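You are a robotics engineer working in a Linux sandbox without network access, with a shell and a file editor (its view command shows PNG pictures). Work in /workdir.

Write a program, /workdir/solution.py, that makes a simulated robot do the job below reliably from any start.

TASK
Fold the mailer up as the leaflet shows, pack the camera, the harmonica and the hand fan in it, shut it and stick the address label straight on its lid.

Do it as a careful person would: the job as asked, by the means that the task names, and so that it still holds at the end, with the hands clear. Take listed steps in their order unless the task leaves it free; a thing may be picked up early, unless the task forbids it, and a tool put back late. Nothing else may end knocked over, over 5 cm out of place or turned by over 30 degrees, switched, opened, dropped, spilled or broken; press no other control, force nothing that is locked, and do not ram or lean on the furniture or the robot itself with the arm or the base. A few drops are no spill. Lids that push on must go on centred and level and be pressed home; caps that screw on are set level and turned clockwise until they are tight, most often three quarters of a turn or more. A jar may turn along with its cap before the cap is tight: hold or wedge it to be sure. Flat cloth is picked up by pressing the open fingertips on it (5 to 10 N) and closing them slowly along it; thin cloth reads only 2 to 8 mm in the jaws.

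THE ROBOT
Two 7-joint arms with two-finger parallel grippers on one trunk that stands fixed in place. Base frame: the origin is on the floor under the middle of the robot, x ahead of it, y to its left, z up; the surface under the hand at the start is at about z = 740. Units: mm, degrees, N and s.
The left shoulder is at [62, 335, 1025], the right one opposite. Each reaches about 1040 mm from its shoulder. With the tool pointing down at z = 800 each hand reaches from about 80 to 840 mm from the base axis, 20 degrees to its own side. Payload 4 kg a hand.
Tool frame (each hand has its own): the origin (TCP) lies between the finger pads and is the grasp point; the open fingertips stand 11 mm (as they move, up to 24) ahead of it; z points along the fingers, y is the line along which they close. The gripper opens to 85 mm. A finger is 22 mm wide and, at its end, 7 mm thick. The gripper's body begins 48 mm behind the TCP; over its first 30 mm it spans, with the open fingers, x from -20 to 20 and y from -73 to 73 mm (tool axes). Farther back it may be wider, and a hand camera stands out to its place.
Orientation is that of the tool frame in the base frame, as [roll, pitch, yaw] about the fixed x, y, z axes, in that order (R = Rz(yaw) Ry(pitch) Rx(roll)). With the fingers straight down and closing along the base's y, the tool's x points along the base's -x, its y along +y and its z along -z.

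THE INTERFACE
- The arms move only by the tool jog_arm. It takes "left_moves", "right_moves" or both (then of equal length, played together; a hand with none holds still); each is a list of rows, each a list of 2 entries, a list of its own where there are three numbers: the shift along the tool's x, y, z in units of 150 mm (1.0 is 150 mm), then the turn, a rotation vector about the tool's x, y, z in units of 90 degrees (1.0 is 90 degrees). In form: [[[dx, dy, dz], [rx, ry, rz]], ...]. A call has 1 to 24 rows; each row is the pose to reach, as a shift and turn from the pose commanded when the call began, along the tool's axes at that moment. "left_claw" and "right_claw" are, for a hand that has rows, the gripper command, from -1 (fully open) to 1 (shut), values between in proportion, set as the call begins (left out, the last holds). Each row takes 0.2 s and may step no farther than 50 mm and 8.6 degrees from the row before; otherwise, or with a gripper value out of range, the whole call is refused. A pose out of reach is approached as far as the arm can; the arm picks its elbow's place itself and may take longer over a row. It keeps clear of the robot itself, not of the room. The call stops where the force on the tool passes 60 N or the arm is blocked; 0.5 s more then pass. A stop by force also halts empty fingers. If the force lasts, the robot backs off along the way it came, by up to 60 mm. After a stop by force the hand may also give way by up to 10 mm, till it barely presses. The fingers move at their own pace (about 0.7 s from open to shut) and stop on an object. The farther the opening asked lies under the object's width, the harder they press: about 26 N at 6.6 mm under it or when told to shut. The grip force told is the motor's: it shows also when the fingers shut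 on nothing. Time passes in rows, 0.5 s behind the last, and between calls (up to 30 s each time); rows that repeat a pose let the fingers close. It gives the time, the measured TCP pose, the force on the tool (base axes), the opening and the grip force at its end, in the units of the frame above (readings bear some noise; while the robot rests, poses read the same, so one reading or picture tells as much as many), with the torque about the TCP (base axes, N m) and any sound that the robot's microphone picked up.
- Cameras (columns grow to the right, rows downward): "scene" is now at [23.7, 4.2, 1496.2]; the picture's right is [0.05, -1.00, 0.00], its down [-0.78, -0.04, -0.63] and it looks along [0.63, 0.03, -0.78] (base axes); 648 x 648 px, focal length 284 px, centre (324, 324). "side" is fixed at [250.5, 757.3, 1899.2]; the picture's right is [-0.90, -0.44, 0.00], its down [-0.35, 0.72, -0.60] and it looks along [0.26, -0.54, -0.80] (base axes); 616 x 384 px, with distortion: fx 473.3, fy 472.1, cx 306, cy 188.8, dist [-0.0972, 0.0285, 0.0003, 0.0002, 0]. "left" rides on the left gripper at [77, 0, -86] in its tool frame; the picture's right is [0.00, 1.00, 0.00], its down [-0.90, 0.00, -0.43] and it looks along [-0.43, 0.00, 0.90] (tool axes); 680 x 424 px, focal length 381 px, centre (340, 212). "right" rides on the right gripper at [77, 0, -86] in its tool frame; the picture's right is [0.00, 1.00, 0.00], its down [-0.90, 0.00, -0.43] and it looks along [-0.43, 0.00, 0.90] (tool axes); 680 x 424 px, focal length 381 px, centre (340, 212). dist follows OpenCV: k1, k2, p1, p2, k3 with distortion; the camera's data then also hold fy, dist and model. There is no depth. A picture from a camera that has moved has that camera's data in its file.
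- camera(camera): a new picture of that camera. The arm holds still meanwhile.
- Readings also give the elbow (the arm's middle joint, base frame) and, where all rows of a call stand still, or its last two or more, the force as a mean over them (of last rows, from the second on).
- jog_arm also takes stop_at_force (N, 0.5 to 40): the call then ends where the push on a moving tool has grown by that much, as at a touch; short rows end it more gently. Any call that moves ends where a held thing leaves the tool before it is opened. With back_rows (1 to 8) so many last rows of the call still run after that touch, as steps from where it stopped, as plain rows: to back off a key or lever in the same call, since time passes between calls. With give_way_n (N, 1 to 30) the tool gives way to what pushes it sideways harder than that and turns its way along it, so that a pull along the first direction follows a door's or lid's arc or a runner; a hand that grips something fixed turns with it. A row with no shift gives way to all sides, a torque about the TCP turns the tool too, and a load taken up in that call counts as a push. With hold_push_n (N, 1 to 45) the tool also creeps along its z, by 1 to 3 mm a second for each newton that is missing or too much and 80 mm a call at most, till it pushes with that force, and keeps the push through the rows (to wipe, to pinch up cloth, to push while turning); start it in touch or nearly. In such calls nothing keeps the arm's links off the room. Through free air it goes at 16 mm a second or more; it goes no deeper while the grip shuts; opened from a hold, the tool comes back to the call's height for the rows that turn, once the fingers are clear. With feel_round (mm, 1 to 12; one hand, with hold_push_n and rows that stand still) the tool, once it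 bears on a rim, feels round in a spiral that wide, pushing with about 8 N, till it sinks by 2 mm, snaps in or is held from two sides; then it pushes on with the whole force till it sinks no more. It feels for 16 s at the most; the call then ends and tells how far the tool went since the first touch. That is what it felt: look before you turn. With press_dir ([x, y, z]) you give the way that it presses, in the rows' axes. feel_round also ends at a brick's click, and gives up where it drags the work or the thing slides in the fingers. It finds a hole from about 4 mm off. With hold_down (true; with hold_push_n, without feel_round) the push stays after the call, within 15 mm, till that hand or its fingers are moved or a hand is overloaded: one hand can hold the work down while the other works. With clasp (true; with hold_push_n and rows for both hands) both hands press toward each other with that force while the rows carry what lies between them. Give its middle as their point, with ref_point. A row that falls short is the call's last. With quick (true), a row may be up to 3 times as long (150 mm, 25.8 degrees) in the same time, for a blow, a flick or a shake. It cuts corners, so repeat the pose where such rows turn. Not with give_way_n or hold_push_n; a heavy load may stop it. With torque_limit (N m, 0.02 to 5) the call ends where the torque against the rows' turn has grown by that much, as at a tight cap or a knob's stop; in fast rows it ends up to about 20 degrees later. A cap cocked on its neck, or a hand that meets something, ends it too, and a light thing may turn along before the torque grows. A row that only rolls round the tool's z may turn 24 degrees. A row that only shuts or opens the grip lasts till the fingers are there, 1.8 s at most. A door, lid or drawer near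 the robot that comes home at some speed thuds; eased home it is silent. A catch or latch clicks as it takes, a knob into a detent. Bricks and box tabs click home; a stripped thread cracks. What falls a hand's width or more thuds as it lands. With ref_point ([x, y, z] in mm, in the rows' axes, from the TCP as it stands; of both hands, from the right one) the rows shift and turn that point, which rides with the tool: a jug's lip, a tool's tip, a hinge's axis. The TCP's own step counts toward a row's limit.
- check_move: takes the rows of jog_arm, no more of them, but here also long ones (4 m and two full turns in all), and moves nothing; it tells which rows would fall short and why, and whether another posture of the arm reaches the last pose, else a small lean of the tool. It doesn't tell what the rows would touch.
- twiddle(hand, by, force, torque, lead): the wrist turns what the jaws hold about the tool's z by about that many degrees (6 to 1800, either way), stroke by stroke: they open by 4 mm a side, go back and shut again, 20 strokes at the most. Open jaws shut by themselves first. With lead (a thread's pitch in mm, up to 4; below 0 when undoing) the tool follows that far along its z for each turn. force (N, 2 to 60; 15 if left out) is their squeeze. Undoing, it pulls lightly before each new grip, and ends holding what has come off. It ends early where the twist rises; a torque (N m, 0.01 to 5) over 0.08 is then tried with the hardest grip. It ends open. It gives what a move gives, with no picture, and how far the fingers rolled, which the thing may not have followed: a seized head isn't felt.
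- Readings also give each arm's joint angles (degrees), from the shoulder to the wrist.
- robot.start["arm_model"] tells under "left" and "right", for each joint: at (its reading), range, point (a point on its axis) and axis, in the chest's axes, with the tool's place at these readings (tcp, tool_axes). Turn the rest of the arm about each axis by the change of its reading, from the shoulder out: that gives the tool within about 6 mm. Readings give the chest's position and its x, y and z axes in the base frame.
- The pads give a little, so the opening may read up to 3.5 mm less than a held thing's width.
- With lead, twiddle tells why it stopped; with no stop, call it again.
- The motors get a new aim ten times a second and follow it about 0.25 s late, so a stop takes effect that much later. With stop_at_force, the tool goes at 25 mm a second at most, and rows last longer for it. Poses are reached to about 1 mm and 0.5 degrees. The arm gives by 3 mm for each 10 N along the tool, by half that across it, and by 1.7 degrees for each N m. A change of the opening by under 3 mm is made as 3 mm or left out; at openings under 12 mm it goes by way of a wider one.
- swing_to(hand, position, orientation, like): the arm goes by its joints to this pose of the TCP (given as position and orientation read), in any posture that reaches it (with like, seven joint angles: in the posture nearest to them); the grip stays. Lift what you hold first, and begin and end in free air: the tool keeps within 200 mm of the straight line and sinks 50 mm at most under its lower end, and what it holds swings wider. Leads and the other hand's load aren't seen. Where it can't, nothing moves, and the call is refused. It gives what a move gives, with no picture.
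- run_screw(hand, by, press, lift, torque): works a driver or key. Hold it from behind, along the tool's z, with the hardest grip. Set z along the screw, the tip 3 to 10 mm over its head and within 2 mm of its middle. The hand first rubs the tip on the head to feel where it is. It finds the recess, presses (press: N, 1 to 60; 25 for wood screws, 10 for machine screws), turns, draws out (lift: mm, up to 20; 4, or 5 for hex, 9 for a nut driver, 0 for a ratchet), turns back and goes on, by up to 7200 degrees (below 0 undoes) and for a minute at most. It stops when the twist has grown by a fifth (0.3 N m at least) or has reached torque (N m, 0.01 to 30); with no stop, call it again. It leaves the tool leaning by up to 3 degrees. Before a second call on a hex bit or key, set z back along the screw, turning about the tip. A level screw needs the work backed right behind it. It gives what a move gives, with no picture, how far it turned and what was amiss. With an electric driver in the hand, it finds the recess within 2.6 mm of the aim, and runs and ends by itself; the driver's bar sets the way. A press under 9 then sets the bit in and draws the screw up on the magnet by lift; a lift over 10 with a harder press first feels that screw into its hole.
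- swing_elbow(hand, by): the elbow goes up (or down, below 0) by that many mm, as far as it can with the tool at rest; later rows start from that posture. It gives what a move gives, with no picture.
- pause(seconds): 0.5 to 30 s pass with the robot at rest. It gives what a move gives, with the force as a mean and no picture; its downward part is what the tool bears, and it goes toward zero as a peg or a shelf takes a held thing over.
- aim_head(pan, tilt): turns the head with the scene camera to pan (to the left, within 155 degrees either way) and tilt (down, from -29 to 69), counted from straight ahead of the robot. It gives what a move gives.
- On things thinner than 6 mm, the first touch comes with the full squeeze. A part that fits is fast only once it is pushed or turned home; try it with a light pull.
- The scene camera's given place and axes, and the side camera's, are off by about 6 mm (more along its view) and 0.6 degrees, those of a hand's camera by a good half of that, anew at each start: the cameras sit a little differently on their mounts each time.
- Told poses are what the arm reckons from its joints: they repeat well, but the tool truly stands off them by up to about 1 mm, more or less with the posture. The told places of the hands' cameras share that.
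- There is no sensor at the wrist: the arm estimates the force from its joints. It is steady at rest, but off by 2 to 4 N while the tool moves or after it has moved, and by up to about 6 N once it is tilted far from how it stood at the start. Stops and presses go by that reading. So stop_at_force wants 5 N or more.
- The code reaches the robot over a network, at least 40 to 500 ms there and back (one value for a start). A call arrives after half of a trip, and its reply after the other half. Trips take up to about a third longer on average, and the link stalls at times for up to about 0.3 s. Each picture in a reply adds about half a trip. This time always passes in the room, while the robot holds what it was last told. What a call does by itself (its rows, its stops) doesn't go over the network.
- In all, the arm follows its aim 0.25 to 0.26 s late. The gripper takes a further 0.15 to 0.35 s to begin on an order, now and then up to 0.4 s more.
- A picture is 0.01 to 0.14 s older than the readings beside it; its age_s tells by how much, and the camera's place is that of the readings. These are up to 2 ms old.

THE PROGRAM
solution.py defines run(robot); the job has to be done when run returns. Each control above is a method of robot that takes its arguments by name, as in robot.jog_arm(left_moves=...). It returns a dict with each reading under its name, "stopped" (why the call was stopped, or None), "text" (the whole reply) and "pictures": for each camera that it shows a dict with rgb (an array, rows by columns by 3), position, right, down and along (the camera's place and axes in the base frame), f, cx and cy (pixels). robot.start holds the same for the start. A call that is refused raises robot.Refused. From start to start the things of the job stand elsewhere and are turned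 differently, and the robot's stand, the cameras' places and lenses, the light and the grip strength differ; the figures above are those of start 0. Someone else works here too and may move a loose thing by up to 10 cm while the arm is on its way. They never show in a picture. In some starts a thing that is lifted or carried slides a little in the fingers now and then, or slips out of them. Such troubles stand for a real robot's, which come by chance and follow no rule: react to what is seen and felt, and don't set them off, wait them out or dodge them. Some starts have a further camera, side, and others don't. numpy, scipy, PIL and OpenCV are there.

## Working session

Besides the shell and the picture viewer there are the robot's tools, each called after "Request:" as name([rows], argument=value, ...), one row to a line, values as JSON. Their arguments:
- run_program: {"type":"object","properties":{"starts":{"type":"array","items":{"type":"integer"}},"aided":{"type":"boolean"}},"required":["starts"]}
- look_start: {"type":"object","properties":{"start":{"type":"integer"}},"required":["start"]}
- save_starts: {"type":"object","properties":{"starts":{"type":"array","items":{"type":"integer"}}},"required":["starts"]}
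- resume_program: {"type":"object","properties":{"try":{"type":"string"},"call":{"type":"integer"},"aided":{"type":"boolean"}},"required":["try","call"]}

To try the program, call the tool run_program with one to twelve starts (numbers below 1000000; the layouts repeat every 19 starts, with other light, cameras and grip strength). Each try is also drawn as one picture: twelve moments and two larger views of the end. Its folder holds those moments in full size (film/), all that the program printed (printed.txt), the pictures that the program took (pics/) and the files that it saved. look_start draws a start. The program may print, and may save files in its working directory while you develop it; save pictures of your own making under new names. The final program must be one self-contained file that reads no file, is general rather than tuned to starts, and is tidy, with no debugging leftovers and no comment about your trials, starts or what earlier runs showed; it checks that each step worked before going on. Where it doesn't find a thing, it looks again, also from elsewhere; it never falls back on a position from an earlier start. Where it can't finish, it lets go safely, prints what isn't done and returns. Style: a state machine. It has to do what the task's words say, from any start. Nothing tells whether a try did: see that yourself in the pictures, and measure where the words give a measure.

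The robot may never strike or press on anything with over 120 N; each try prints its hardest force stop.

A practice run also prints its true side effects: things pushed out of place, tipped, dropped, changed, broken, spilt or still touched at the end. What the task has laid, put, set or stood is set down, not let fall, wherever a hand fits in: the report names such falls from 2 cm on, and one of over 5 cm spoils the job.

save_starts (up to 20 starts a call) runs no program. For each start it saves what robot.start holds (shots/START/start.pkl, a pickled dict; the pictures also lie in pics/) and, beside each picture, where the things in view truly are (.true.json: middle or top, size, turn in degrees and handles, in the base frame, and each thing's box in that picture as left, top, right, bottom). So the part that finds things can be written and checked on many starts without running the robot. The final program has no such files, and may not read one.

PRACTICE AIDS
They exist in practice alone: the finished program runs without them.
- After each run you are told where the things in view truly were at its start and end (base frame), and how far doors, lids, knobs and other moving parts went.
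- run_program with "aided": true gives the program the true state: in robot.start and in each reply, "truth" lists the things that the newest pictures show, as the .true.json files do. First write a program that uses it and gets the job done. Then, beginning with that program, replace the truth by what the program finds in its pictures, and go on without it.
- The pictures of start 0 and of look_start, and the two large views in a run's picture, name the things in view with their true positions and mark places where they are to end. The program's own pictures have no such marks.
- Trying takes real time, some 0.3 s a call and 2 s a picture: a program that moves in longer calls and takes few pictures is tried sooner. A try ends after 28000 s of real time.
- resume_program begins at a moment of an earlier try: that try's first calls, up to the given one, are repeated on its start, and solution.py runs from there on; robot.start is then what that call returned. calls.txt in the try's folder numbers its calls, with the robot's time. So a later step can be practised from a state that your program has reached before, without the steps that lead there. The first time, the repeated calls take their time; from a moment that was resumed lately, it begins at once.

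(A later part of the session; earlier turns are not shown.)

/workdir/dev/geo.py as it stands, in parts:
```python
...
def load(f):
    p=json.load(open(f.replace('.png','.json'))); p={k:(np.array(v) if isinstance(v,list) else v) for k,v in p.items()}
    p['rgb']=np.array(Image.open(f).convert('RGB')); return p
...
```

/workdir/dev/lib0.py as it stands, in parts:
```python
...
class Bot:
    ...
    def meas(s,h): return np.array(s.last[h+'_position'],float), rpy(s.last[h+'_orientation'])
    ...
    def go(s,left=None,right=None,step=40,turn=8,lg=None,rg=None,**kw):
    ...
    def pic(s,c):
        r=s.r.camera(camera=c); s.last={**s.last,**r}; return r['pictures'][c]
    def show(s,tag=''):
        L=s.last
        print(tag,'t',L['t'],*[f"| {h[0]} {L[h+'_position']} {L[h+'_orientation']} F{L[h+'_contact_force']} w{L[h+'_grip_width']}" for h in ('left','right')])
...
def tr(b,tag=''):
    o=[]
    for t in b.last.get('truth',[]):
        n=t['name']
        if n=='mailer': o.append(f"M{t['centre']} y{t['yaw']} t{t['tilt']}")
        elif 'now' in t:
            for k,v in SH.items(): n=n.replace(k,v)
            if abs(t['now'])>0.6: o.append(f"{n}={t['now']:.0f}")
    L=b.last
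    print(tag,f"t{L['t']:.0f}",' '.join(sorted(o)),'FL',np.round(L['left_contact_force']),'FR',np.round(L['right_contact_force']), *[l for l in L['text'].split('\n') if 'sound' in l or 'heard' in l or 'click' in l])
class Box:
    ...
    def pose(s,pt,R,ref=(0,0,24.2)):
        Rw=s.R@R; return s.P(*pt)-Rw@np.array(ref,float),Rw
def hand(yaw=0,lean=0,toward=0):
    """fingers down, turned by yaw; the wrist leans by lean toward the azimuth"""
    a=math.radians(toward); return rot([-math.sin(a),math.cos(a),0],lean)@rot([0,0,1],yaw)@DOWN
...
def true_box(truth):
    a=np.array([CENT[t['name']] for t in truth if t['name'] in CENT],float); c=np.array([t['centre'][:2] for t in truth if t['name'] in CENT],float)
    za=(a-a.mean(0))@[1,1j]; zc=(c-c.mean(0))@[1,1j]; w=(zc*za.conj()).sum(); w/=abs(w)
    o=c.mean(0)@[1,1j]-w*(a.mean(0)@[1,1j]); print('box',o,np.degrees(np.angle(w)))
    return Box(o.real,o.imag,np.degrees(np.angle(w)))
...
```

Request:
run_program(starts=[13], aided=true)

```text
start 13: the program ran to its end; ended at 158 s after 54 calls; force stops 0; side effects: return box left side is still touched; picture: runs/011_start13/film.png
truly, at the start (base frame, mm): mailer middle [505.0, -29.0, 741.0], turned -90.0 degrees; camera middle [814.0, -415.0, 750.0], turned 115.0 degrees; mailer inside top [509.0, -29.0, 743.0], turned -90.0 degrees; harmonica middle [621.0, -341.0, 749.0], turned -19.0 degrees; hand fan middle [853.0, -231.0, 748.0], turned -142.0 degrees; address label middle [713.0, 365.0, 815.0], turned -94.0 degrees; mailer right inner wall middle [504.0, -242.0, 741.0], turned to 0.0 degrees (shut 90.0, open 0.0); mailer left outer wall middle [506.0, 109.0, 741.0], turned to 0.0 degrees (shut 90.0, open 0.0); mailer right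 wall top middle [504.0, -205.0, 741.0], turned to 0.0 degrees (shut 90.0, open 0.0); mailer left wall top middle [506.0, 147.0, 741.0], turned to 0.0 degrees (shut 90.0, open 0.0); mailer left inner wall middle [507.0, 184.0, 741.0], turned to 0.0 degrees (shut 90.0, open 0.0); mailer left back ear middle [603.0, 99.0, 741.0], turned to 0.0 degrees (shut 90.0, open 0.0); mailer right outer wall middle [505.0, -167.0, 741.0], turned to 0.0 degrees (shut 90.0, open 0.0); mailer right front ear middle [407.0, -157.0, 741.0], turned to -0.0 degrees (shut 90.0, open 0.0); mailer left front ear middle [409.0, 100.0, 741.0], turned to -0.0 degrees (shut 90.0, open 0.0); mailer right back ear middle [602.0, -159.0, 741.0], turned to 0.0 degrees (shut 90.0, open 0.0)
truly, at the end (base frame, mm): mailer middle [526.0, -34.0, 742.0], turned -84.0 degrees; camera middle [814.0, -415.0, 750.0], turned 115.0 degrees; mailer inside top [530.0, -34.0, 743.0], turned -84.0 degrees; harmonica middle [621.0, -341.0, 749.0], turned -19.0 degrees; hand fan middle [853.0, -231.0, 748.0], turned -142.0 degrees; address label middle [713.0, 365.0, 815.0], turned -94.0 degrees; mailer front wall middle [439.0, -44.0, 767.0], turned to 46.9 degrees (shut 90.0, open 0.0); mailer left outer wall middle [511.0, 103.0, 741.0], turned to -0.0 degrees (shut 90.0, open 0.0); mailer left back ear middle [608.0, 104.0, 742.0], turned to 1.2 degrees (shut 90.0, open 0.0); mailer left wall top middle [507.0, 140.0, 741.0], turned to 0.2 degrees (shut 90.0, open 0.0); mailer left inner wall middle [503.0, 177.0, 742.0], turned to -0.0 degrees (shut 90.0, open 0.0); mailer right front ear middle [454.0, -172.0, 766.0], turned to -0.0 degrees (shut 90.0, open 0.0); mailer left front ear middle [426.0,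 84.0, 766.0], turned to -0.0 degrees (shut 90.0, open 0.0); mailer back wall middle [624.0, -23.0, 741.0], turned to 0.0 degrees (shut 90.0, open 0.0); mailer left lid wing middle [708.0, 105.0, 742.0], turned to 1.2 degrees (shut 90.0, open 0.0); mailer right outer wall middle [541.0, -172.0, 742.0], turned to -0.0 degrees (shut 90.0, open 0.0)
truly, parts that move: mailer right inner wall turns from 90 (shut) to 0 (open) degrees: 0 at the start, 0 to 0 on the way, 0 at the end; mailer left outer wall turns from 90 (shut) to 0 (open) degrees: 0 at the start, 0 to 0.9 on the way, -0 at the end; mailer right wall top turns from 90 (shut) to 0 (open) degrees: 0 at the start, 0 to 0 on the way, 0 at the end; mailer left wall top turns from 90 (shut) to 0 (open) degrees: 0 at the start, 0 to 0.2 on the way, 0.2 at the end; mailer left inner wall turns from 90 (shut) to 0 (open) degrees: 0 at the start, 0 to 0 on the way, -0 at the end; mailer left back ear turns from 90 (shut) to 0 (open) degrees: 0 at the start, 0 to 1.4 on the way, 1.2 at the end; mailer right outer wall turns from 90 (shut) to 0 (open) degrees: 0 at the start, 0 to 0 on the way, -0 at the end; mailer right front ear turns from 90 (shut) to 0 (open) degrees: -0 at the start, -0 to -0 on the way, -0 at the end
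0 fwall=86 FL [-0.  1. 12.] FR [-4.  1.  1.]
      [-4.3, 0.7, 1.4] [-0.1  0.   1. ]
-12 t37 M[508.0, -30.0, 741.0] y-90.0 t0 fwall=44 FL [-0.  1. 12.] FR [-2.  1.  2.]
      [-1.9, 1.1, 2.2] [ 0.2 -0.2  0. ]
 t39 M[507.0, -29.0, 741.0] y-90.0 t0 fwall=44 FL [-0.  3.  2.] FR [-2.  1.  2.]
SHORT left 6.1 ]
 t42 M[507.0, -29.0, 742.0] y-90.0 t0 fwall=44 FL [-3.  5. 14.] FR [-2.  1.  2.]
at 90 t46 Lbear=1 Lout=1 Lwing=1 M[515.0, -31.0, 743.0] y-88.0 t1 fwall=80 FL [-0.  2. 12.] FR [-3. -2.  1.]
      [-2.7, -1.6, 1.0] [ 0.3 -0.5  1. ]
rel t49 Lbear=1 Lwing=1 M[515.0, -31.0, 742.0] y-88.0 t0 fwall=44 FL [-0.  2. 12.] FR [-2.  1.  1.]
at 105 t56 Lbear=1 Lwing=1 M[521.0, -33.0, 742.0] y-86.0 t0 fwall=87 FL [ 1.  1. 11.] FR [-3.  0.  4.]
      [-3.3, 0.3, 3.5] [-1.1 -0.9  1.5]
rel t59 Lbear=1 Lwing=1 M[521.0, -33.0, 742.0] y-86.0 t0 fwall=47 FL [ 1.  2. 12.] FR [-1.  2.  2.]
at 105 t63 Lbear=1 Lwing=1 M[526.0, -34.0, 742.0] y-84.0 t0 fwall=82 FL [ 1.  1. 11.] FR [-3.  1.  2.]
      [-2.9, 0.6, 2.2] [-1.2 -0.5  0.9]
held t79 Lbear=1 Lwing=1 M[526.0, -34.0, 742.0] y-84.0 t0 fwall=82 FL [ 1.  2. 12.] FR [-2. -0.  2.]
rel t82 Lbear=1 Lwing=1 M[526.0, -34.0, 742.0] y-84.0 t0 fwall=47 FL [ 1.  1. 12.] FR [-2.  1.  2.]
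at 125 t86 Lbear=1 Lwing=1 M[526.0, -34.0, 742.0] y-84.0 t0 fwall=47 FL [ 1.  2. 12.] FR [0. 1. 1.]
      [0.1, 0.8, 0.9] [ 0.5 -0.1 -0. ]
rel t89 Lbear=1 Lwing=1 M[526.0, -34.0, 742.0] y-84.0 t0 fwall=47 FL [ 1.  2. 12.] FR [-2.  1.  2.]
at 145 t94 Lbear=1 M[526.0, -34.0, 742.0] y-84.0 t0 fwall=47 FL [ 1.  2. 11.] FR [0. 1. 2.]
      [0.0, 1.0, 1.5] [-0.  -0.1  0.1]
rel t98 Lbear=1 Lwing=1 M[526.0, -34.0, 742.0] y-84.0 t0 fwall=47 FL [ 1.  2. 12.] FR [-2.  1.  2.]
at 145 t103 Lbear=1 M[526.0, -34.0, 742.0] y-84.0 t0 fwall=47 FL [ 1.  2. 12.] FR [-0.  1.  1.]
      [-0.1, 1.0, 1.4] [0.3 0.4 0.3]
rel t107 Lbear=1 Lwing=1 M[526.0, -34.0, 742.0] y-84.0 t0 fwall=47 FL [ 1.  2. 12.] FR [-2.  2.  1.]
at 160 t112 Lbear=1 M[526.0, -34.0, 742.0] y-84.0 t0 fwall=47 FL [ 1.  2. 12.] FR [0. 1. 1.]
      [0.3, 1.4, 1.3] [-0.2 -0.1 -0.1]
rel t117 Lbear=1 Lwing=1 M[526.0, -34.0, 742.0] y-84.0 t0 fwall=47 FL [ 1.  2. 12.] FR [-2.  1.  2.]
at 175 t122 Lbear=1 M[526.0, -34.0, 742.0] y-84.0 t0 fwall=47 FL [ 1.  2. 12.] FR [-1.  1.  1.]
      [-0.8, 1.3, 1.3] [ 0.2  0.3 -0.1]
rel t127 Lbear=1 Lwing=1 M[526.0, -34.0, 742.0] y-84.0 t0 fwall=47 FL [ 1.  1. 12.] FR [-1.  2.  1.]
30s t158 Lbear=1 Lwing=1 M[526.0, -34.0, 742.0] y-84.0 t0 fwall=47 FL [ 0.  2. 12.] FR [-1.  2.  2.]
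```

```bash
cd /workdir; cat $(ls -d runs/* | tail -1)/printed.txt | cut -c1-200 | head -30
```

```text
box (505.27272727272725-29.09090909090909j) -0.35107937482732626
SHORT left 6.2 ]
pressL t 6.6 | l [476.2, -40.1, 763.3] [-134.9, -3.4, 178.3] F[-2.3, 3.0, 12.9] w0.0 | r [411.7, -56.4, 759.8] [-140.0, -0.1, -90.6] F[-1.7, 1.5, 0.6] w85.2
-12 t9 M[505.0, -29.0, 741.0] y-90.0 t0 fwall=2 FL [-2.  3. 13.] FR [-3.  2.  0.]
      [-2.6, 1.7, 0.4] [0.1 0.3 0.1]
0 t11 M[505.0, -29.0, 741.0] y-90.0 t0 fwall=9 FL [-2.  3. 13.] FR [-4.  1. -1.]
      [-4.0, 0.8, -1.4] [ 0.3 -0.3 -0.6]
10 t14 M[506.0, -30.0, 741.0] y-90.0 t0 fwall=15 FL [-2.  1. 13.] FR [-4.  1. -3.]
      [-4.1, 0.7, -3.4] [ 0.4 -0.5 -1.1]
20 t16 M[506.0, -29.0, 741.0] y-90.0 t0 fwall=24 FL [-2.  2. 13.] FR [-4.  1. -2.]
      [-4.2, 0.7, -2.5] [ 0.5  0.3 -0.7]
30 t19 M[506.0, -29.0, 741.0] y-90.0 t0 fwall=31 FL [-2.  1. 12.] FR [-3.  1. -2.]
      [-3.2, 0.9, -1.5] [-0.3  0.4 -1.1]
-12 t22 M[506.0, -30.0, 741.0] y-90.0 t0 fwall=14 FL [-2.  1. 12.] FR [-2.  2.  1.]
      [-1.5, 1.6, 1.1] [ 0.5 -0.3 -0.3]
45 t25 M[507.0, -30.0, 741.0] y-90.0 t0 fwall=45 FL [-1.  1. 12.] FR [-4.  1. -1.]
      [-3.8, 0.7, -1.3] [-0.3 -0.6 -0.4]
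60 t28 M[507.0, -30.0, 741.0] y-90.0 t0 fwall=58 FL [-1.  1. 12.] FR [-5. -1.  0.]
      [-4.9, -1.1, 0.2] [-0.3 -0.1  0.4]
75 t30 M[507.0, -30.0, 741.0] y-90.0 t0 fwall=72 FL [-0.  1. 12.] FR [-4.  1.  1.]
      [-4.3, 0.6, 1.0] [-0.6 -0.5  0.8]
90 t33 M[508.0, -30.0, 741.0] y-90.0 t0 fwall=86 FL [-0.  1. 12.] FR [-4.  1.  1.]
      [-4.3, 0.7, 1.4] [-0.1  0.   1. ]
-12 t37 M[508.0, -30.0, 741.0] y-90.0 t0 fwall=44 FL [-0.  1. 12.] FR [-2.  1.  2.]
      [-1.9, 1.1, 2.2] [ 0.2 -0.2  0. ]
 t39 M[507.0, -29.0, 741.0] y-90.0 t0 fwall=44 FL [-0.  3.  2.] FR [-2.  1.  2.]
SHORT left 6.1 ]
 t42 M[507.0, -29.0, 742.0] y-90.0 t0 fwall=44 FL [-3.  5. 14.] FR [-2.  1.  2.]
at 90 t46 Lbear=1 Lout=1 Lwing=1 M[515.0, -31.0, 743.0] y-88.0 t1 fwall=80 FL [-0.  2. 12.] FR [-3. -2.  1.]
      [-2.7, -1.6, 1.0] [ 0.3 -0.5  1. ]
```

```bash
cd /workdir; cat > dev/e2.py <<'E'
def run(robot):
    b=Bot(robot); B=true_box(robot.start['truth'])
    RL=hand(0,45,85)
    ref=(-11,0,24.2); V=-60; H=(30,10)
    def W(a,r=56,off=1.5,ref=ref):
        A=math.radians(a); return B.pose((-64-r*math.cos(A)-off*math.sin(A),V,1.5+r*math.sin(A)-off*math.cos(A)),hand(0,float(np.interp(a,[30,100],[35,5])),190),ref)
    R=hand(0,35,190)
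    b.go(left=[B.pose((*H,60),RL)],right=[B.pose((-150,V,100),R,ref)],lg=0,rg=0)
    b.go(left=[B.pose((*H,12),RL)],right=[B.pose((-150,V,-18),R,ref),W(-16)])
    b.go(left=[B.pose((*H,-4),RL)],step=1.5); b.show('pressL')
    b.pic('side')
    def rep(tag):
        b.go(right=[b.cmd['right']]*3); tr(b,tag); print('     ',b.last['right_contact_force'],np.round(b.meas('right')[0]-b.cmd['right'][0],1))
    last=-16
    for a in (110,130,145,160,170,177):
        b.go(right=[W(x) for x in list(range(last,a,10))+[a]],step=14); rep(f'at {a}')
        last=35
        b.go(right=[W(x) for x in range(a,last-1,-10)],step=14); tr(b,'rel')
    b.pic('scene')
    b.last=robot.pause(seconds=30); tr(b,'30s')
    b.go(right=[W(35,90),W(70,90),W(110,90),W(125,90,ref=(11,0,24.2))])
    for a in (70,45,20,5):
        b.go(right=[W(x,50,-1.5,(11,0,24.2)) for x in list(range(125,a,-10))+[a]],step=14); rep(f'rev {a}')
        b.go(right=[W(x,50,-1.5,(11,0,24.2)) for x in range(a,126,10)],step=14); tr(b,'rel')
E
cat dev/lib0.py dev/e2.py > solution.py
```

```text
(no output)
```

Request:
run_program(starts=[13], aided=true)

```text
start 13: the program ran to its end; ended at 116 s after 37 calls; force stops 0; side effects: return box is still touched; picture: runs/012_start13/film.png
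truly, at the start (base frame, mm): mailer middle [505.0, -29.0, 741.0], turned -90.0 degrees; camera middle [814.0, -415.0, 750.0], turned 115.0 degrees; mailer inside top [509.0, -29.0, 743.0], turned -90.0 degrees; harmonica middle [621.0, -341.0, 749.0], turned -19.0 degrees; hand fan middle [853.0, -231.0, 748.0], turned -142.0 degrees; address label middle [713.0, 365.0, 815.0], turned -94.0 degrees; mailer right inner wall middle [504.0, -242.0, 741.0], turned to 0.0 degrees (shut 90.0, open 0.0); mailer left outer wall middle [506.0, 109.0, 741.0], turned to 0.0 degrees (shut 90.0, open 0.0); mailer right wall top middle [504.0, -205.0, 741.0], turned to 0.0 degrees (shut 90.0, open 0.0); mailer left wall top middle [506.0, 147.0, 741.0], turned to 0.0 degrees (shut 90.0, open 0.0); mailer left inner wall middle [507.0, 184.0, 741.0], turned to 0.0 degrees (shut 90.0, open 0.0); mailer left back ear middle [603.0, 99.0, 741.0], turned to 0.0 degrees (shut 90.0, open 0.0); mailer right outer wall middle [505.0, -167.0, 741.0], turned to 0.0 degrees (shut 90.0, open 0.0); mailer right front ear middle [407.0, -157.0, 741.0], turned to -0.0 degrees (shut 90.0, open 0.0); mailer left front ear middle [409.0, 100.0, 741.0], turned to -0.0 degrees (shut 90.0, open 0.0); mailer right back ear middle [602.0, -159.0, 741.0], turned to 0.0 degrees (shut 90.0, open 0.0)
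truly, at the end (base frame, mm): mailer middle [495.0, -33.0, 741.0], turned -90.0 degrees; camera middle [814.0, -415.0, 750.0], turned 115.0 degrees; mailer inside top [499.0, -33.0, 743.0], turned -90.0 degrees; harmonica middle [621.0, -341.0, 749.0], turned -19.0 degrees; hand fan middle [853.0, -231.0, 748.0], turned -142.0 degrees; address label middle [713.0, 365.0, 815.0], turned -94.0 degrees; mailer back wall middle [593.0, -33.0, 742.0], turned to 0.1 degrees (shut 90.0, open 0.0); mailer right outer wall middle [495.0, -171.0, 742.0], turned to 0.2 degrees (shut 90.0, open 0.0); mailer front wall middle [403.0, -33.0, 762.0], turned to 37.2 degrees (shut 90.0, open 0.0); mailer left outer wall middle [495.0, 105.0, 742.0], turned to 0.4 degrees (shut 90.0, open 0.0); mailer left back ear middle [592.0, 96.0, 742.0], turned to 0.1 degrees (shut 90.0, open 0.0); mailer right front ear middle [395.0, -157.0, 750.0], turned to -31.7 degrees (shut 90.0, open 0.0); mailer right wall top middle [495.0, -208.0, 742.0], turned to -0.0 degrees (shut 90.0, open 0.0); mailer right back ear middle [592.0, -161.0, 742.0], turned to 0.1 degrees (shut 90.0, open 0.0); mailer left wall top middle [495.0, 143.0, 742.0], turned to -0.0 degrees (shut 90.0, open 0.0); mailer lid middle [690.0, -33.0, 742.0], turned to -0.1 degrees (shut 90.0, open 0.0)
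truly, parts that move: mailer right inner wall turns from 90 (shut) to 0 (open) degrees: 0 at the start, 0 to 0 on the way, 0 at the end; mailer left outer wall turns from 90 (shut) to 0 (open) degrees: 0 at the start, 0 to 0.6 on the way, 0.4 at the end; mailer right wall top turns from 90 (shut) to 0 (open) degrees: 0 at the start, 0 to 0 on the way, -0 at the end; mailer left wall top turns from 90 (shut) to 0 (open) degrees: 0 at the start, 0 to 0 on the way, -0 at the end; mailer left inner wall turns from 90 (shut) to 0 (open) degrees: 0 at the start, 0 to 0 on the way, 0 at the end; mailer left back ear turns from 90 (shut) to 0 (open) degrees: 0 at the start, 0 to 0.1 on the way, 0.1 at the end; mailer right outer wall turns from 90 (shut) to 0 (open) degrees: 0 at the start, 0 to 0.7 on the way, 0.2 at the end; mailer right front ear turns from 90 (shut) to 0 (open) degrees: -0 at the start, -77.7 to -0 on the way, -31.7 at the end
R [-2.  1.  2.]
at 130 t21 M[514.0, -31.0, 741.0] y-89.0 t0 fwall=119 FL [-1.  3. 17.] FR [-3. -0.  4.]
      [-2.6, -0.2, 3.5] [-0.2  0.2  1.6]
rel t24 M[514.0, -31.0, 741.0] y-89.0 t0 fwall=63 FL [-1.  3. 17.] FR [-2.  2.  2.]
at 145 t28 Lfear=-1 M[514.0, -31.0, 741.0] y-89.0 t0 Rfear=-1 fwall=135 FL [-0.  2. 17.] FR [-3.  2.  4.]
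      [-3.4, 1.9, 4.5] [0.1 0.2 2.3]
rel t31 Lfear=-1 M[514.0, -31.0, 741.0] y-89.0 t0 Rfear=-1 fwall=73 FL [-0.  3. 17.] FR [-1.  2.  2.]
SHORT right 8.5 ]
SHORT right 6.6 ]
at 160 t36 Lfear=-28 M[514.0, -31.0, 741.0] y-88.0 t0 Rfear=-28 fwall=147 FL [-0.  3. 17.] FR [-5. -1. 14.]
      [-5.2, -0.6, 14.4] [0.  0.4 6.6]
rel t39 Lfear=-10 M[514.0, -31.0, 741.0] y-88.0 t0 Rfear=-10 fwall=81 FL [-0.  3. 17.] FR [-2.  1.  1.]
SHORT right 13.1 ]
SHORT right 7.0 ]
at 170 t44 Lfear=-71 M[514.0, -31.0, 741.0] y-88.0 t0 Rfear=-71 fwall=159 FL [-0.  2. 17.] FR [-2.  0. 14.]
      [-1.8, 0.3, 13.8] [1.4 0.5 6.8]
rel t47 Lfear=-34 M[514.0, -31.0, 741.0] y-88.0 t0 Rfear=-34 fwall=88 FL [-0.  2. 17.] FR [-0.  0.  2.]
SHORT right 11.0 ]
SHORT right 11.0 ]
at 177 t52 Lfear=-78 M[514.0, -31.0, 741.0] y-88.0 t0 Rfear=-78 fwall=161 FL [ 0.  2. 16.] FR [-6. -3. 23.]
      [-5.9, -3.3, 23.3] [-0.4  0.3 11. ]
rel t56 Lfear=-40 M[514.0, -31.0, 741.0] y-88.0 t0 Rfear=-40 fwall=93 FL [-0.  3. 17.] FR [-2.  1.  1.]
30s t87 Lfear=-40 M[514.0, -31.0, 741.0] y-88.0 t0 Rfear=-40 fwall=93 FL [-0.  3. 17.] FR [-2.  1.  2.]
rev 70 t93 Lfear=-40 M[511.0, -30.0, 744.0] y-90.0 t2 Rfear=-31 bwall=2 fwall=64 FL [-4.  5. 20.] FR [4. 2. 6.]
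      [3.6, 1.8, 5.7] [2.8 0.9 3.4]
rel t95 Lfear=-39 M[511.0, -30.0, 741.0] y-90.0 t0 Rfear=-31 fwall=77 FL [-4.  5. 18.] FR [0. 1. 1.]
SHORT right 7.0 ]
SHORT right 6.7 ]
rev 45 t98 Lfear=-33 M[504.0, -32.0, 745.0] y-90.0 t3 Rfear=-28 Rout=1 bwall=4 fwall=44 FL [-9.  6. 23.] FR [ 4. -2. 13.]
      [3.7, -1.7, 13.0] [ 2.5 -0.5  6.3]
rel t101 Lfear=-31 M[505.0, -32.0, 741.0] y-90.0 t0 Rfear=-31 fwall=73 FL [-8.  5. 21.] FR [-1.  2.  3.]
rev 20 t105 Lfear=-20 M[496.0, -33.0, 744.0] y-90.0 t3 Rfear=-23 Rout=1 bwall=3 fwall=21 FL [-11.   3.  23.] FR [-2.  1. 11.]
      [-2.5, 1.4, 10.9] [0.2 0.7 5.1]
rel t108 Lfear=-21 M[498.0, -33.0, 741.0] y-90.0 t0 Rfear=-31 fwall=59 FL [-8.  2. 20.] FR [-1.  1.  3.]
rev 5 t112 M[493.0, -33.0, 742.0] y-90.0 t1 Rfear=-24 fwall=8 FL [-12.   2.  20.] FR [-1.  1.  6.]
      [-0.9, 1.0, 6.4] [-1.   0.9  2.6]
rel t116 M[495.0, -33.0, 741.0] y-90.0 t0 Rfear=-32 fwall=37 FL [-10.   2.  19.] FR [1. 1. 1.]
```

```bash
cd /workdir; cat $(ls -d runs/* | tail -1)/printed.txt | cut -c1-200 | grep -v SHORT | head -24
```

```text
box (505.27272727272725-29.09090909090909j) -0.35107937482732626
pressL t 10.3 | l [536.9, -1.8, 763.1] [-134.7, -3.3, 178.2] F[-5.0, 5.7, 19.5] w0.0 | r [364.9, -90.4, 739.0] [173.1, 34.5, 177.3] F[-0.9, 0.7, 1.1] w0.0
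at 110 t15 M[514.0, -31.0, 741.0] y-89.0 t0 fwall=97 FL [-1.  2. 17.] FR [-3.  2.  3.]
      [-3.4, 1.8, 3.2] [-1.7  1.1  1.8]
rel t17 M[514.0, -31.0, 741.0] y-89.0 t0 fwall=50 FL [-1.  2. 17.] FR [-2.  1.  2.]
at 130 t21 M[514.0, -31.0, 741.0] y-89.0 t0 fwall=119 FL [-1.  3. 17.] FR [-3. -0.  4.]
      [-2.6, -0.2, 3.5] [-0.2  0.2  1.6]
rel t24 M[514.0, -31.0, 741.0] y-89.0 t0 fwall=63 FL [-1.  3. 17.] FR [-2.  2.  2.]
at 145 t28 Lfear=-1 M[514.0, -31.0, 741.0] y-89.0 t0 Rfear=-1 fwall=135 FL [-0.  2. 17.] FR [-3.  2.  4.]
      [-3.4, 1.9, 4.5] [0.1 0.2 2.3]
rel t31 Lfear=-1 M[514.0, -31.0, 741.0] y-89.0 t0 Rfear=-1 fwall=73 FL [-0.  3. 17.] FR [-1.  2.  2.]
at 160 t36 Lfear=-28 M[514.0, -31.0, 741.0] y-88.0 t0 Rfear=-28 fwall=147 FL [-0.  3. 17.] FR [-5. -1. 14.]
      [-5.2, -0.6, 14.4] [0.  0.4 6.6]
rel t39 Lfear=-10 M[514.0, -31.0, 741.0] y-88.0 t0 Rfear=-10 fwall=81 FL [-0.  3. 17.] FR [-2.  1.  1.]
at 170 t44 Lfear=-71 M[514.0, -31.0, 741.0] y-88.0 t0 Rfear=-71 fwall=159 FL [-0.  2. 17.] FR [-2.  0. 14.]
      [-1.8, 0.3, 13.8] [1.4 0.5 6.8]
rel t47 Lfear=-34 M[514.0, -31.0, 741.0] y-88.0 t0 Rfear=-34 fwall=88 FL [-0.  2. 17.] FR [-0.  0.  2.]
at 177 t52 Lfear=-78 M[514.0, -31.0, 741.0] y-88.0 t0 Rfear=-78 fwall=161 FL [ 0.  2. 16.] FR [-6. -3. 23.]
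      [-5.9, -3.3, 23.3] [-0.4  0.3 11. ]
rel t56 Lfear=-40 M[514.0, -31.0, 741.0] y-88.0 t0 Rfear=-40 fwall=93 FL [-0.  3. 17.] FR [-2.  1.  1.]
30s t87 Lfear=-40 M[514.0, -31.0, 741.0] y-88.0 t0 Rfear=-40 fwall=93 FL [-0.  3. 17.] FR [-2.  1.  2.]
rev 70 t93 Lfear=-40 M[511.0, -30.0, 744.0] y-90.0 t2 Rfear=-31 bwall=2 fwall=64 FL [-4.  5. 20.] FR [4. 2. 6.]
      [3.6, 1.8, 5.7] [2.8 0.9 3.4]
rel t95 Lfear=-39 M[511.0, -30.0, 741.0] y-90.0 t0 Rfear=-31 fwall=77 FL [-4.  5. 18.] FR [0. 1. 1.]
```

```bash
cd /workdir; cat > dev/lay.py <<'E'
import pickle,numpy as np,cv2
from PIL import Image
k=0.3
W=Image.new('RGB',(4*420,5*270))
for s in range(19):
    p=pickle.load(open(f'shots/{s}/start.pkl','rb'))['pictures']['scene']
    xx,yy=np.meshgrid(1100-np.arange(270)/k,700-np.arange(420)/k,indexing='ij')
    P=np.stack([xx,yy,np.full_like(xx,740)],-1)-p['position']
    d=P@p['along']; x=p['cx']+p['f']*(P@p['right'])/d-.5; y=p['cy']+p['f']*(P@p['down'])/d-.5
    im=cv2.remap(p['rgb'],x.astype('f4'),y.astype('f4'),cv2.INTER_LINEAR)
    for X in (300,500,700,900): cv2.line(im,(0,int((1100-X)*k)),(420,int((1100-X)*k)),(255,255,0) if X==500 else (120,120,120))
    for Y in (-250,0,250): cv2.line(im,(int((700-Y)*k),0),(int((700-Y)*k),270),(255,255,0) if Y==0 else (120,120,120))
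    cv2.putText(im,str(s),(5,20),0,.7,(255,0,0),2)
    W.paste(Image.fromarray(im),((s%4)*420,(s//4)*270))
W.save('v/a.png')
E
python3 dev/lay.py
```

```text
(no output)
```

View /workdir/v/a.png

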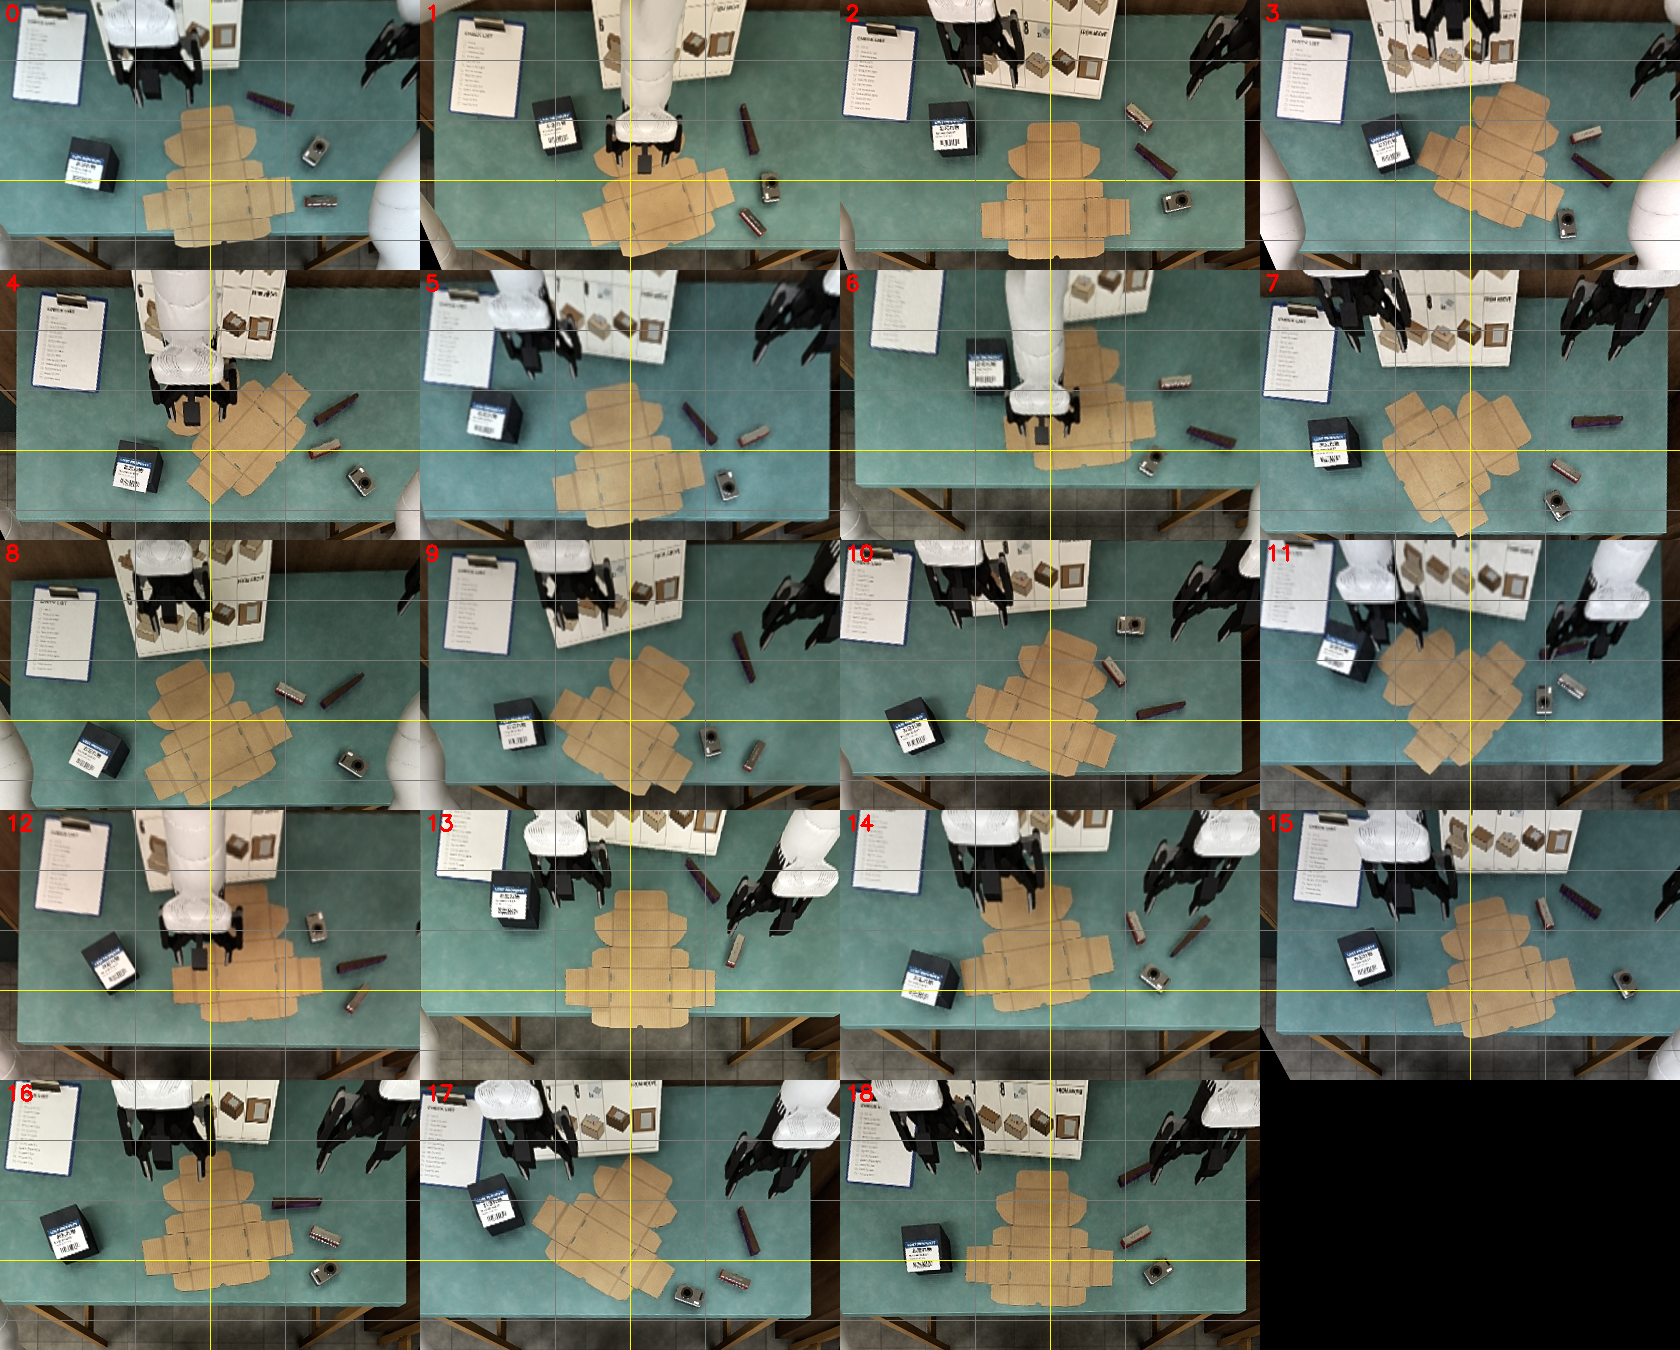

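```bash
cd /workdir && ls && ls dev runs && cat dev/lib0.py && cat dev/e2.py
```

```text
dev
pics
runs
shots
solution.py
start0
tools_dump.py
v
dev:
e1.py
e2.py
geo.py
kin.py
lay.py
lib0.py
mont.py

runs:
002_start0
003_start0
004_start0
005_start0
006_start0
007_start0
008_start0
009_start0
010_start18
011_start13
012_start13
import json, math, pickle
import numpy as np
import cv2
from scipy.spatial.transform import Rotation as Rot

def rpy(o): return Rot.from_euler('xyz', o, degrees=True).as_matrix()
def rot(axis, deg):
    a=np.array(axis,float); return Rot.from_rotvec(a/np.linalg.norm(a)*math.radians(deg)).as_matrix()
def unit(v):
    v=np.array(v,float); return v/np.linalg.norm(v)
def frame(z,y):
    z=unit(z); y=np.array(y,float); y=unit(y-z*(y@z)); return np.column_stack([np.cross(y,z),y,z])
DOWN=rpy([180,0,180])
class Bot:
    def __init__(s,robot):
        s.r=robot; s.last=robot.start; s.cmd={}
        for h in ('left','right'): s.sync(h)
    def meas(s,h): return np.array(s.last[h+'_position'],float), rpy(s.last[h+'_orientation'])
    def sync(s,h): s.cmd[h]=s.meas(h)
    def force(s,h): return np.array(s.last[h+'_contact_force'])
    def dense(s,h,way,step,turn):
        p0,R0=s.cmd[h]; out=[]
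        for p,R in way:
            p=np.array(p,float); rv=Rot.from_matrix(R0.T@R).as_rotvec()
            n=max(1,int(math.ceil(max(np.linalg.norm(p-p0)/step,np.degrees(np.linalg.norm(rv))/turn))))
            for i in range(1,n+1): out.append((p0+(p-p0)*i/n,R0@Rot.from_rotvec(rv*i/n).as_matrix()))
            p0,R0=p,R
        return out
    def rows(s,h,poses):
        p0,R0=s.cmd[h]
        return [[list(map(float,R0.T@(p-p0)/150)),list(map(float,Rot.from_matrix(R0.T@R).as_rotvec()/(math.pi/2)))] for p,R in poses]
    def go(s,left=None,right=None,step=40,turn=8,lg=None,rg=None,**kw):
        P={h:s.dense(h,w,step,turn) for h,w in (('left',left),('right',right)) if w}
        G={'left':lg,'right':rg}
        for h in G:
            if G[h] is not None and h not in P: P[h]=[s.cmd[h]]
        n=max(len(v) for v in P.values())
        for h in P: P[h]+= [P[h][-1]]*(n-len(P[h]))
        for i in range(0,n,24):
            a=dict(kw)
            for h in P:
                a[h+'_moves']=s.rows(h,P[h][i:i+24])
                if G[h] is not None and i==0: a[h+'_claw']=float(np.clip(1-2*G[h]/85.,-1,1))
            s.last=s.r.jog_arm(**a)
            if s.last['stopped']:
                print('STOP',s.last['stopped'])
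                for h in P: s.sync(h)
                return s.last['stopped']
            for h in P: s.cmd[h]=P[h][i:i+24][-1]
        for h in P:
            e=np.linalg.norm(s.meas(h)[0]-s.cmd[h][0])
            if e>6: print('SHORT',h,round(e,1),s.last['text'].split('tilt:')[-1][12:400])
    def pic(s,c):
        r=s.r.camera(camera=c); s.last={**s.last,**r}; return r['pictures'][c]
    def show(s,tag=''):
        L=s.last
        print(tag,'t',L['t'],*[f"| {h[0]} {L[h+'_position']} {L[h+'_orientation']} F{L[h+'_contact_force']} w{L[h+'_grip_width']}" for h in ('left','right')])
CAM_P=np.array([77,0,-86.]); CAM_A=unit([-0.431,0,0.9024])
def look_pose(target,along,right,dist):
    a=unit(along); r=np.array(right,float); r=unit(r-a*(r@a))
    Rc=np.column_stack([r,np.cross(a,r),a])
    Tc=np.column_stack([[0,1,0],np.cross(CAM_A,[0,1,0]),CAM_A])
    R=Rc@Tc.T
    return np.array(target)-a*dist-R@CAM_P, R
def tiplen(w): return 11+math.sqrt(57.5**2-(w/2-5.7)**2)-44
KEEP=None
SH={'mailer ':'','left ':'L','right ':'R','front ':'f','back ':'b','inner wall':'in','outer wall':'out','wall top':'top','lid wing':'wing','tuck flap':'tuck'}
def tr(b,tag=''):
    o=[]
    for t in b.last.get('truth',[]):
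        n=t['name']
        if n=='mailer': o.append(f"M{t['centre']} y{t['yaw']} t{t['tilt']}")
        elif 'now' in t:
            for k,v in SH.items(): n=n.replace(k,v)
            if abs(t['now'])>0.6: o.append(f"{n}={t['now']:.0f}")
    L=b.last
    print(tag,f"t{L['t']:.0f}",' '.join(sorted(o)),'FL',np.round(L['left_contact_force']),'FR',np.round(L['right_contact_force']), *[l for l in L['text'].split('\n') if 'sound' in l or 'heard' in l or 'click' in l])
class Box:
    def __init__(s,x,y,yaw,z=740.): s.o=np.array([x,y,z]); s.R=rot([0,0,1],yaw)
    def P(s,u,v,z): return s.o+s.R@np.array([u,v,z],float)
    def pose(s,pt,R,ref=(0,0,24.2)):
        Rw=s.R@R; return s.P(*pt)-Rw@np.array(ref,float),Rw
def hand(yaw=0,lean=0,toward=0):
    """fingers down, turned by yaw; the wrist leans by lean toward the azimuth"""
    a=math.radians(toward); return rot([-math.sin(a),math.cos(a),0],lean)@rot([0,0,1],yaw)@DOWN
CENT={'mailer':(0,0),'mailer back wall':(98.6,0),'mailer front wall':(-98.1,0),'mailer lid':(195.4,0),'mailer tuck flap':(288.6,0)}
for sd,sg in (('left',1),('right',-1)):
    for n,(u,v) in {'back ear':(97.2,128.9),'front ear':(-97.2,128.9),'inner wall':(0,213.2),'lid wing':(196,118.4),'outer wall':(0,137.9),'wall top':(0,175.9)}.items(): CENT[f'mailer {sd} {n}']=(u,sg*v)
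def true_box(truth):
    a=np.array([CENT[t['name']] for t in truth if t['name'] in CENT],float); c=np.array([t['centre'][:2] for t in truth if t['name'] in CENT],float)
    za=(a-a.mean(0))@[1,1j]; zc=(c-c.mean(0))@[1,1j]; w=(zc*za.conj()).sum(); w/=abs(w)
    o=c.mean(0)@[1,1j]-w*(a.mean(0)@[1,1j]); print('box',o,np.degrees(np.angle(w)))
    return Box(o.real,o.imag,np.degrees(np.angle(w)))
def where(b,h,B,ref):
    p,R=b.meas(h); return B.R.T@(p+R@np.array(ref,float)-B.o)
def run(robot):
    b=Bot(robot); B=true_box(robot.start['truth'])
    RL=hand(0,45,85)
    ref=(-11,0,24.2); V=-60; H=(30,10)
    def W(a,r=56,off=1.5,ref=ref):
        A=math.radians(a); return B.pose((-64-r*math.cos(A)-off*math.sin(A),V,1.5+r*math.sin(A)-off*math.cos(A)),hand(0,float(np.interp(a,[30,100],[35,5])),190),ref)
    R=hand(0,35,190)
    b.go(left=[B.pose((*H,60),RL)],right=[B.pose((-150,V,100),R,ref)],lg=0,rg=0)
    b.go(left=[B.pose((*H,12),RL)],right=[B.pose((-150,V,-18),R,ref),W(-16)])
    b.go(left=[B.pose((*H,-4),RL)],step=1.5); b.show('pressL')
    b.pic('side')
    def rep(tag):
        b.go(right=[b.cmd['right']]*3); tr(b,tag); print('     ',b.last['right_contact_force'],np.round(b.meas('right')[0]-b.cmd['right'][0],1))
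    last=-16
    for a in (110,130,145,160,170,177):
        b.go(right=[W(x) for x in list(range(last,a,10))+[a]],step=14); rep(f'at {a}')
        last=35
        b.go(right=[W(x) for x in range(a,last-1,-10)],step=14); tr(b,'rel')
    b.pic('scene')
    b.last=robot.pause(seconds=30); tr(b,'30s')
    b.go(right=[W(35,90),W(70,90),W(110,90),W(125,90,ref=(11,0,24.2))])
    for a in (70,45,20,5):
        b.go(right=[W(x,50,-1.5,(11,0,24.2)) for x in list(range(125,a,-10))+[a]],step=14); rep(f'rev {a}')
        b.go(right=[W(x,50,-1.5,(11,0,24.2)) for x in range(a,126,10)],step=14); tr(b,'rel')
```

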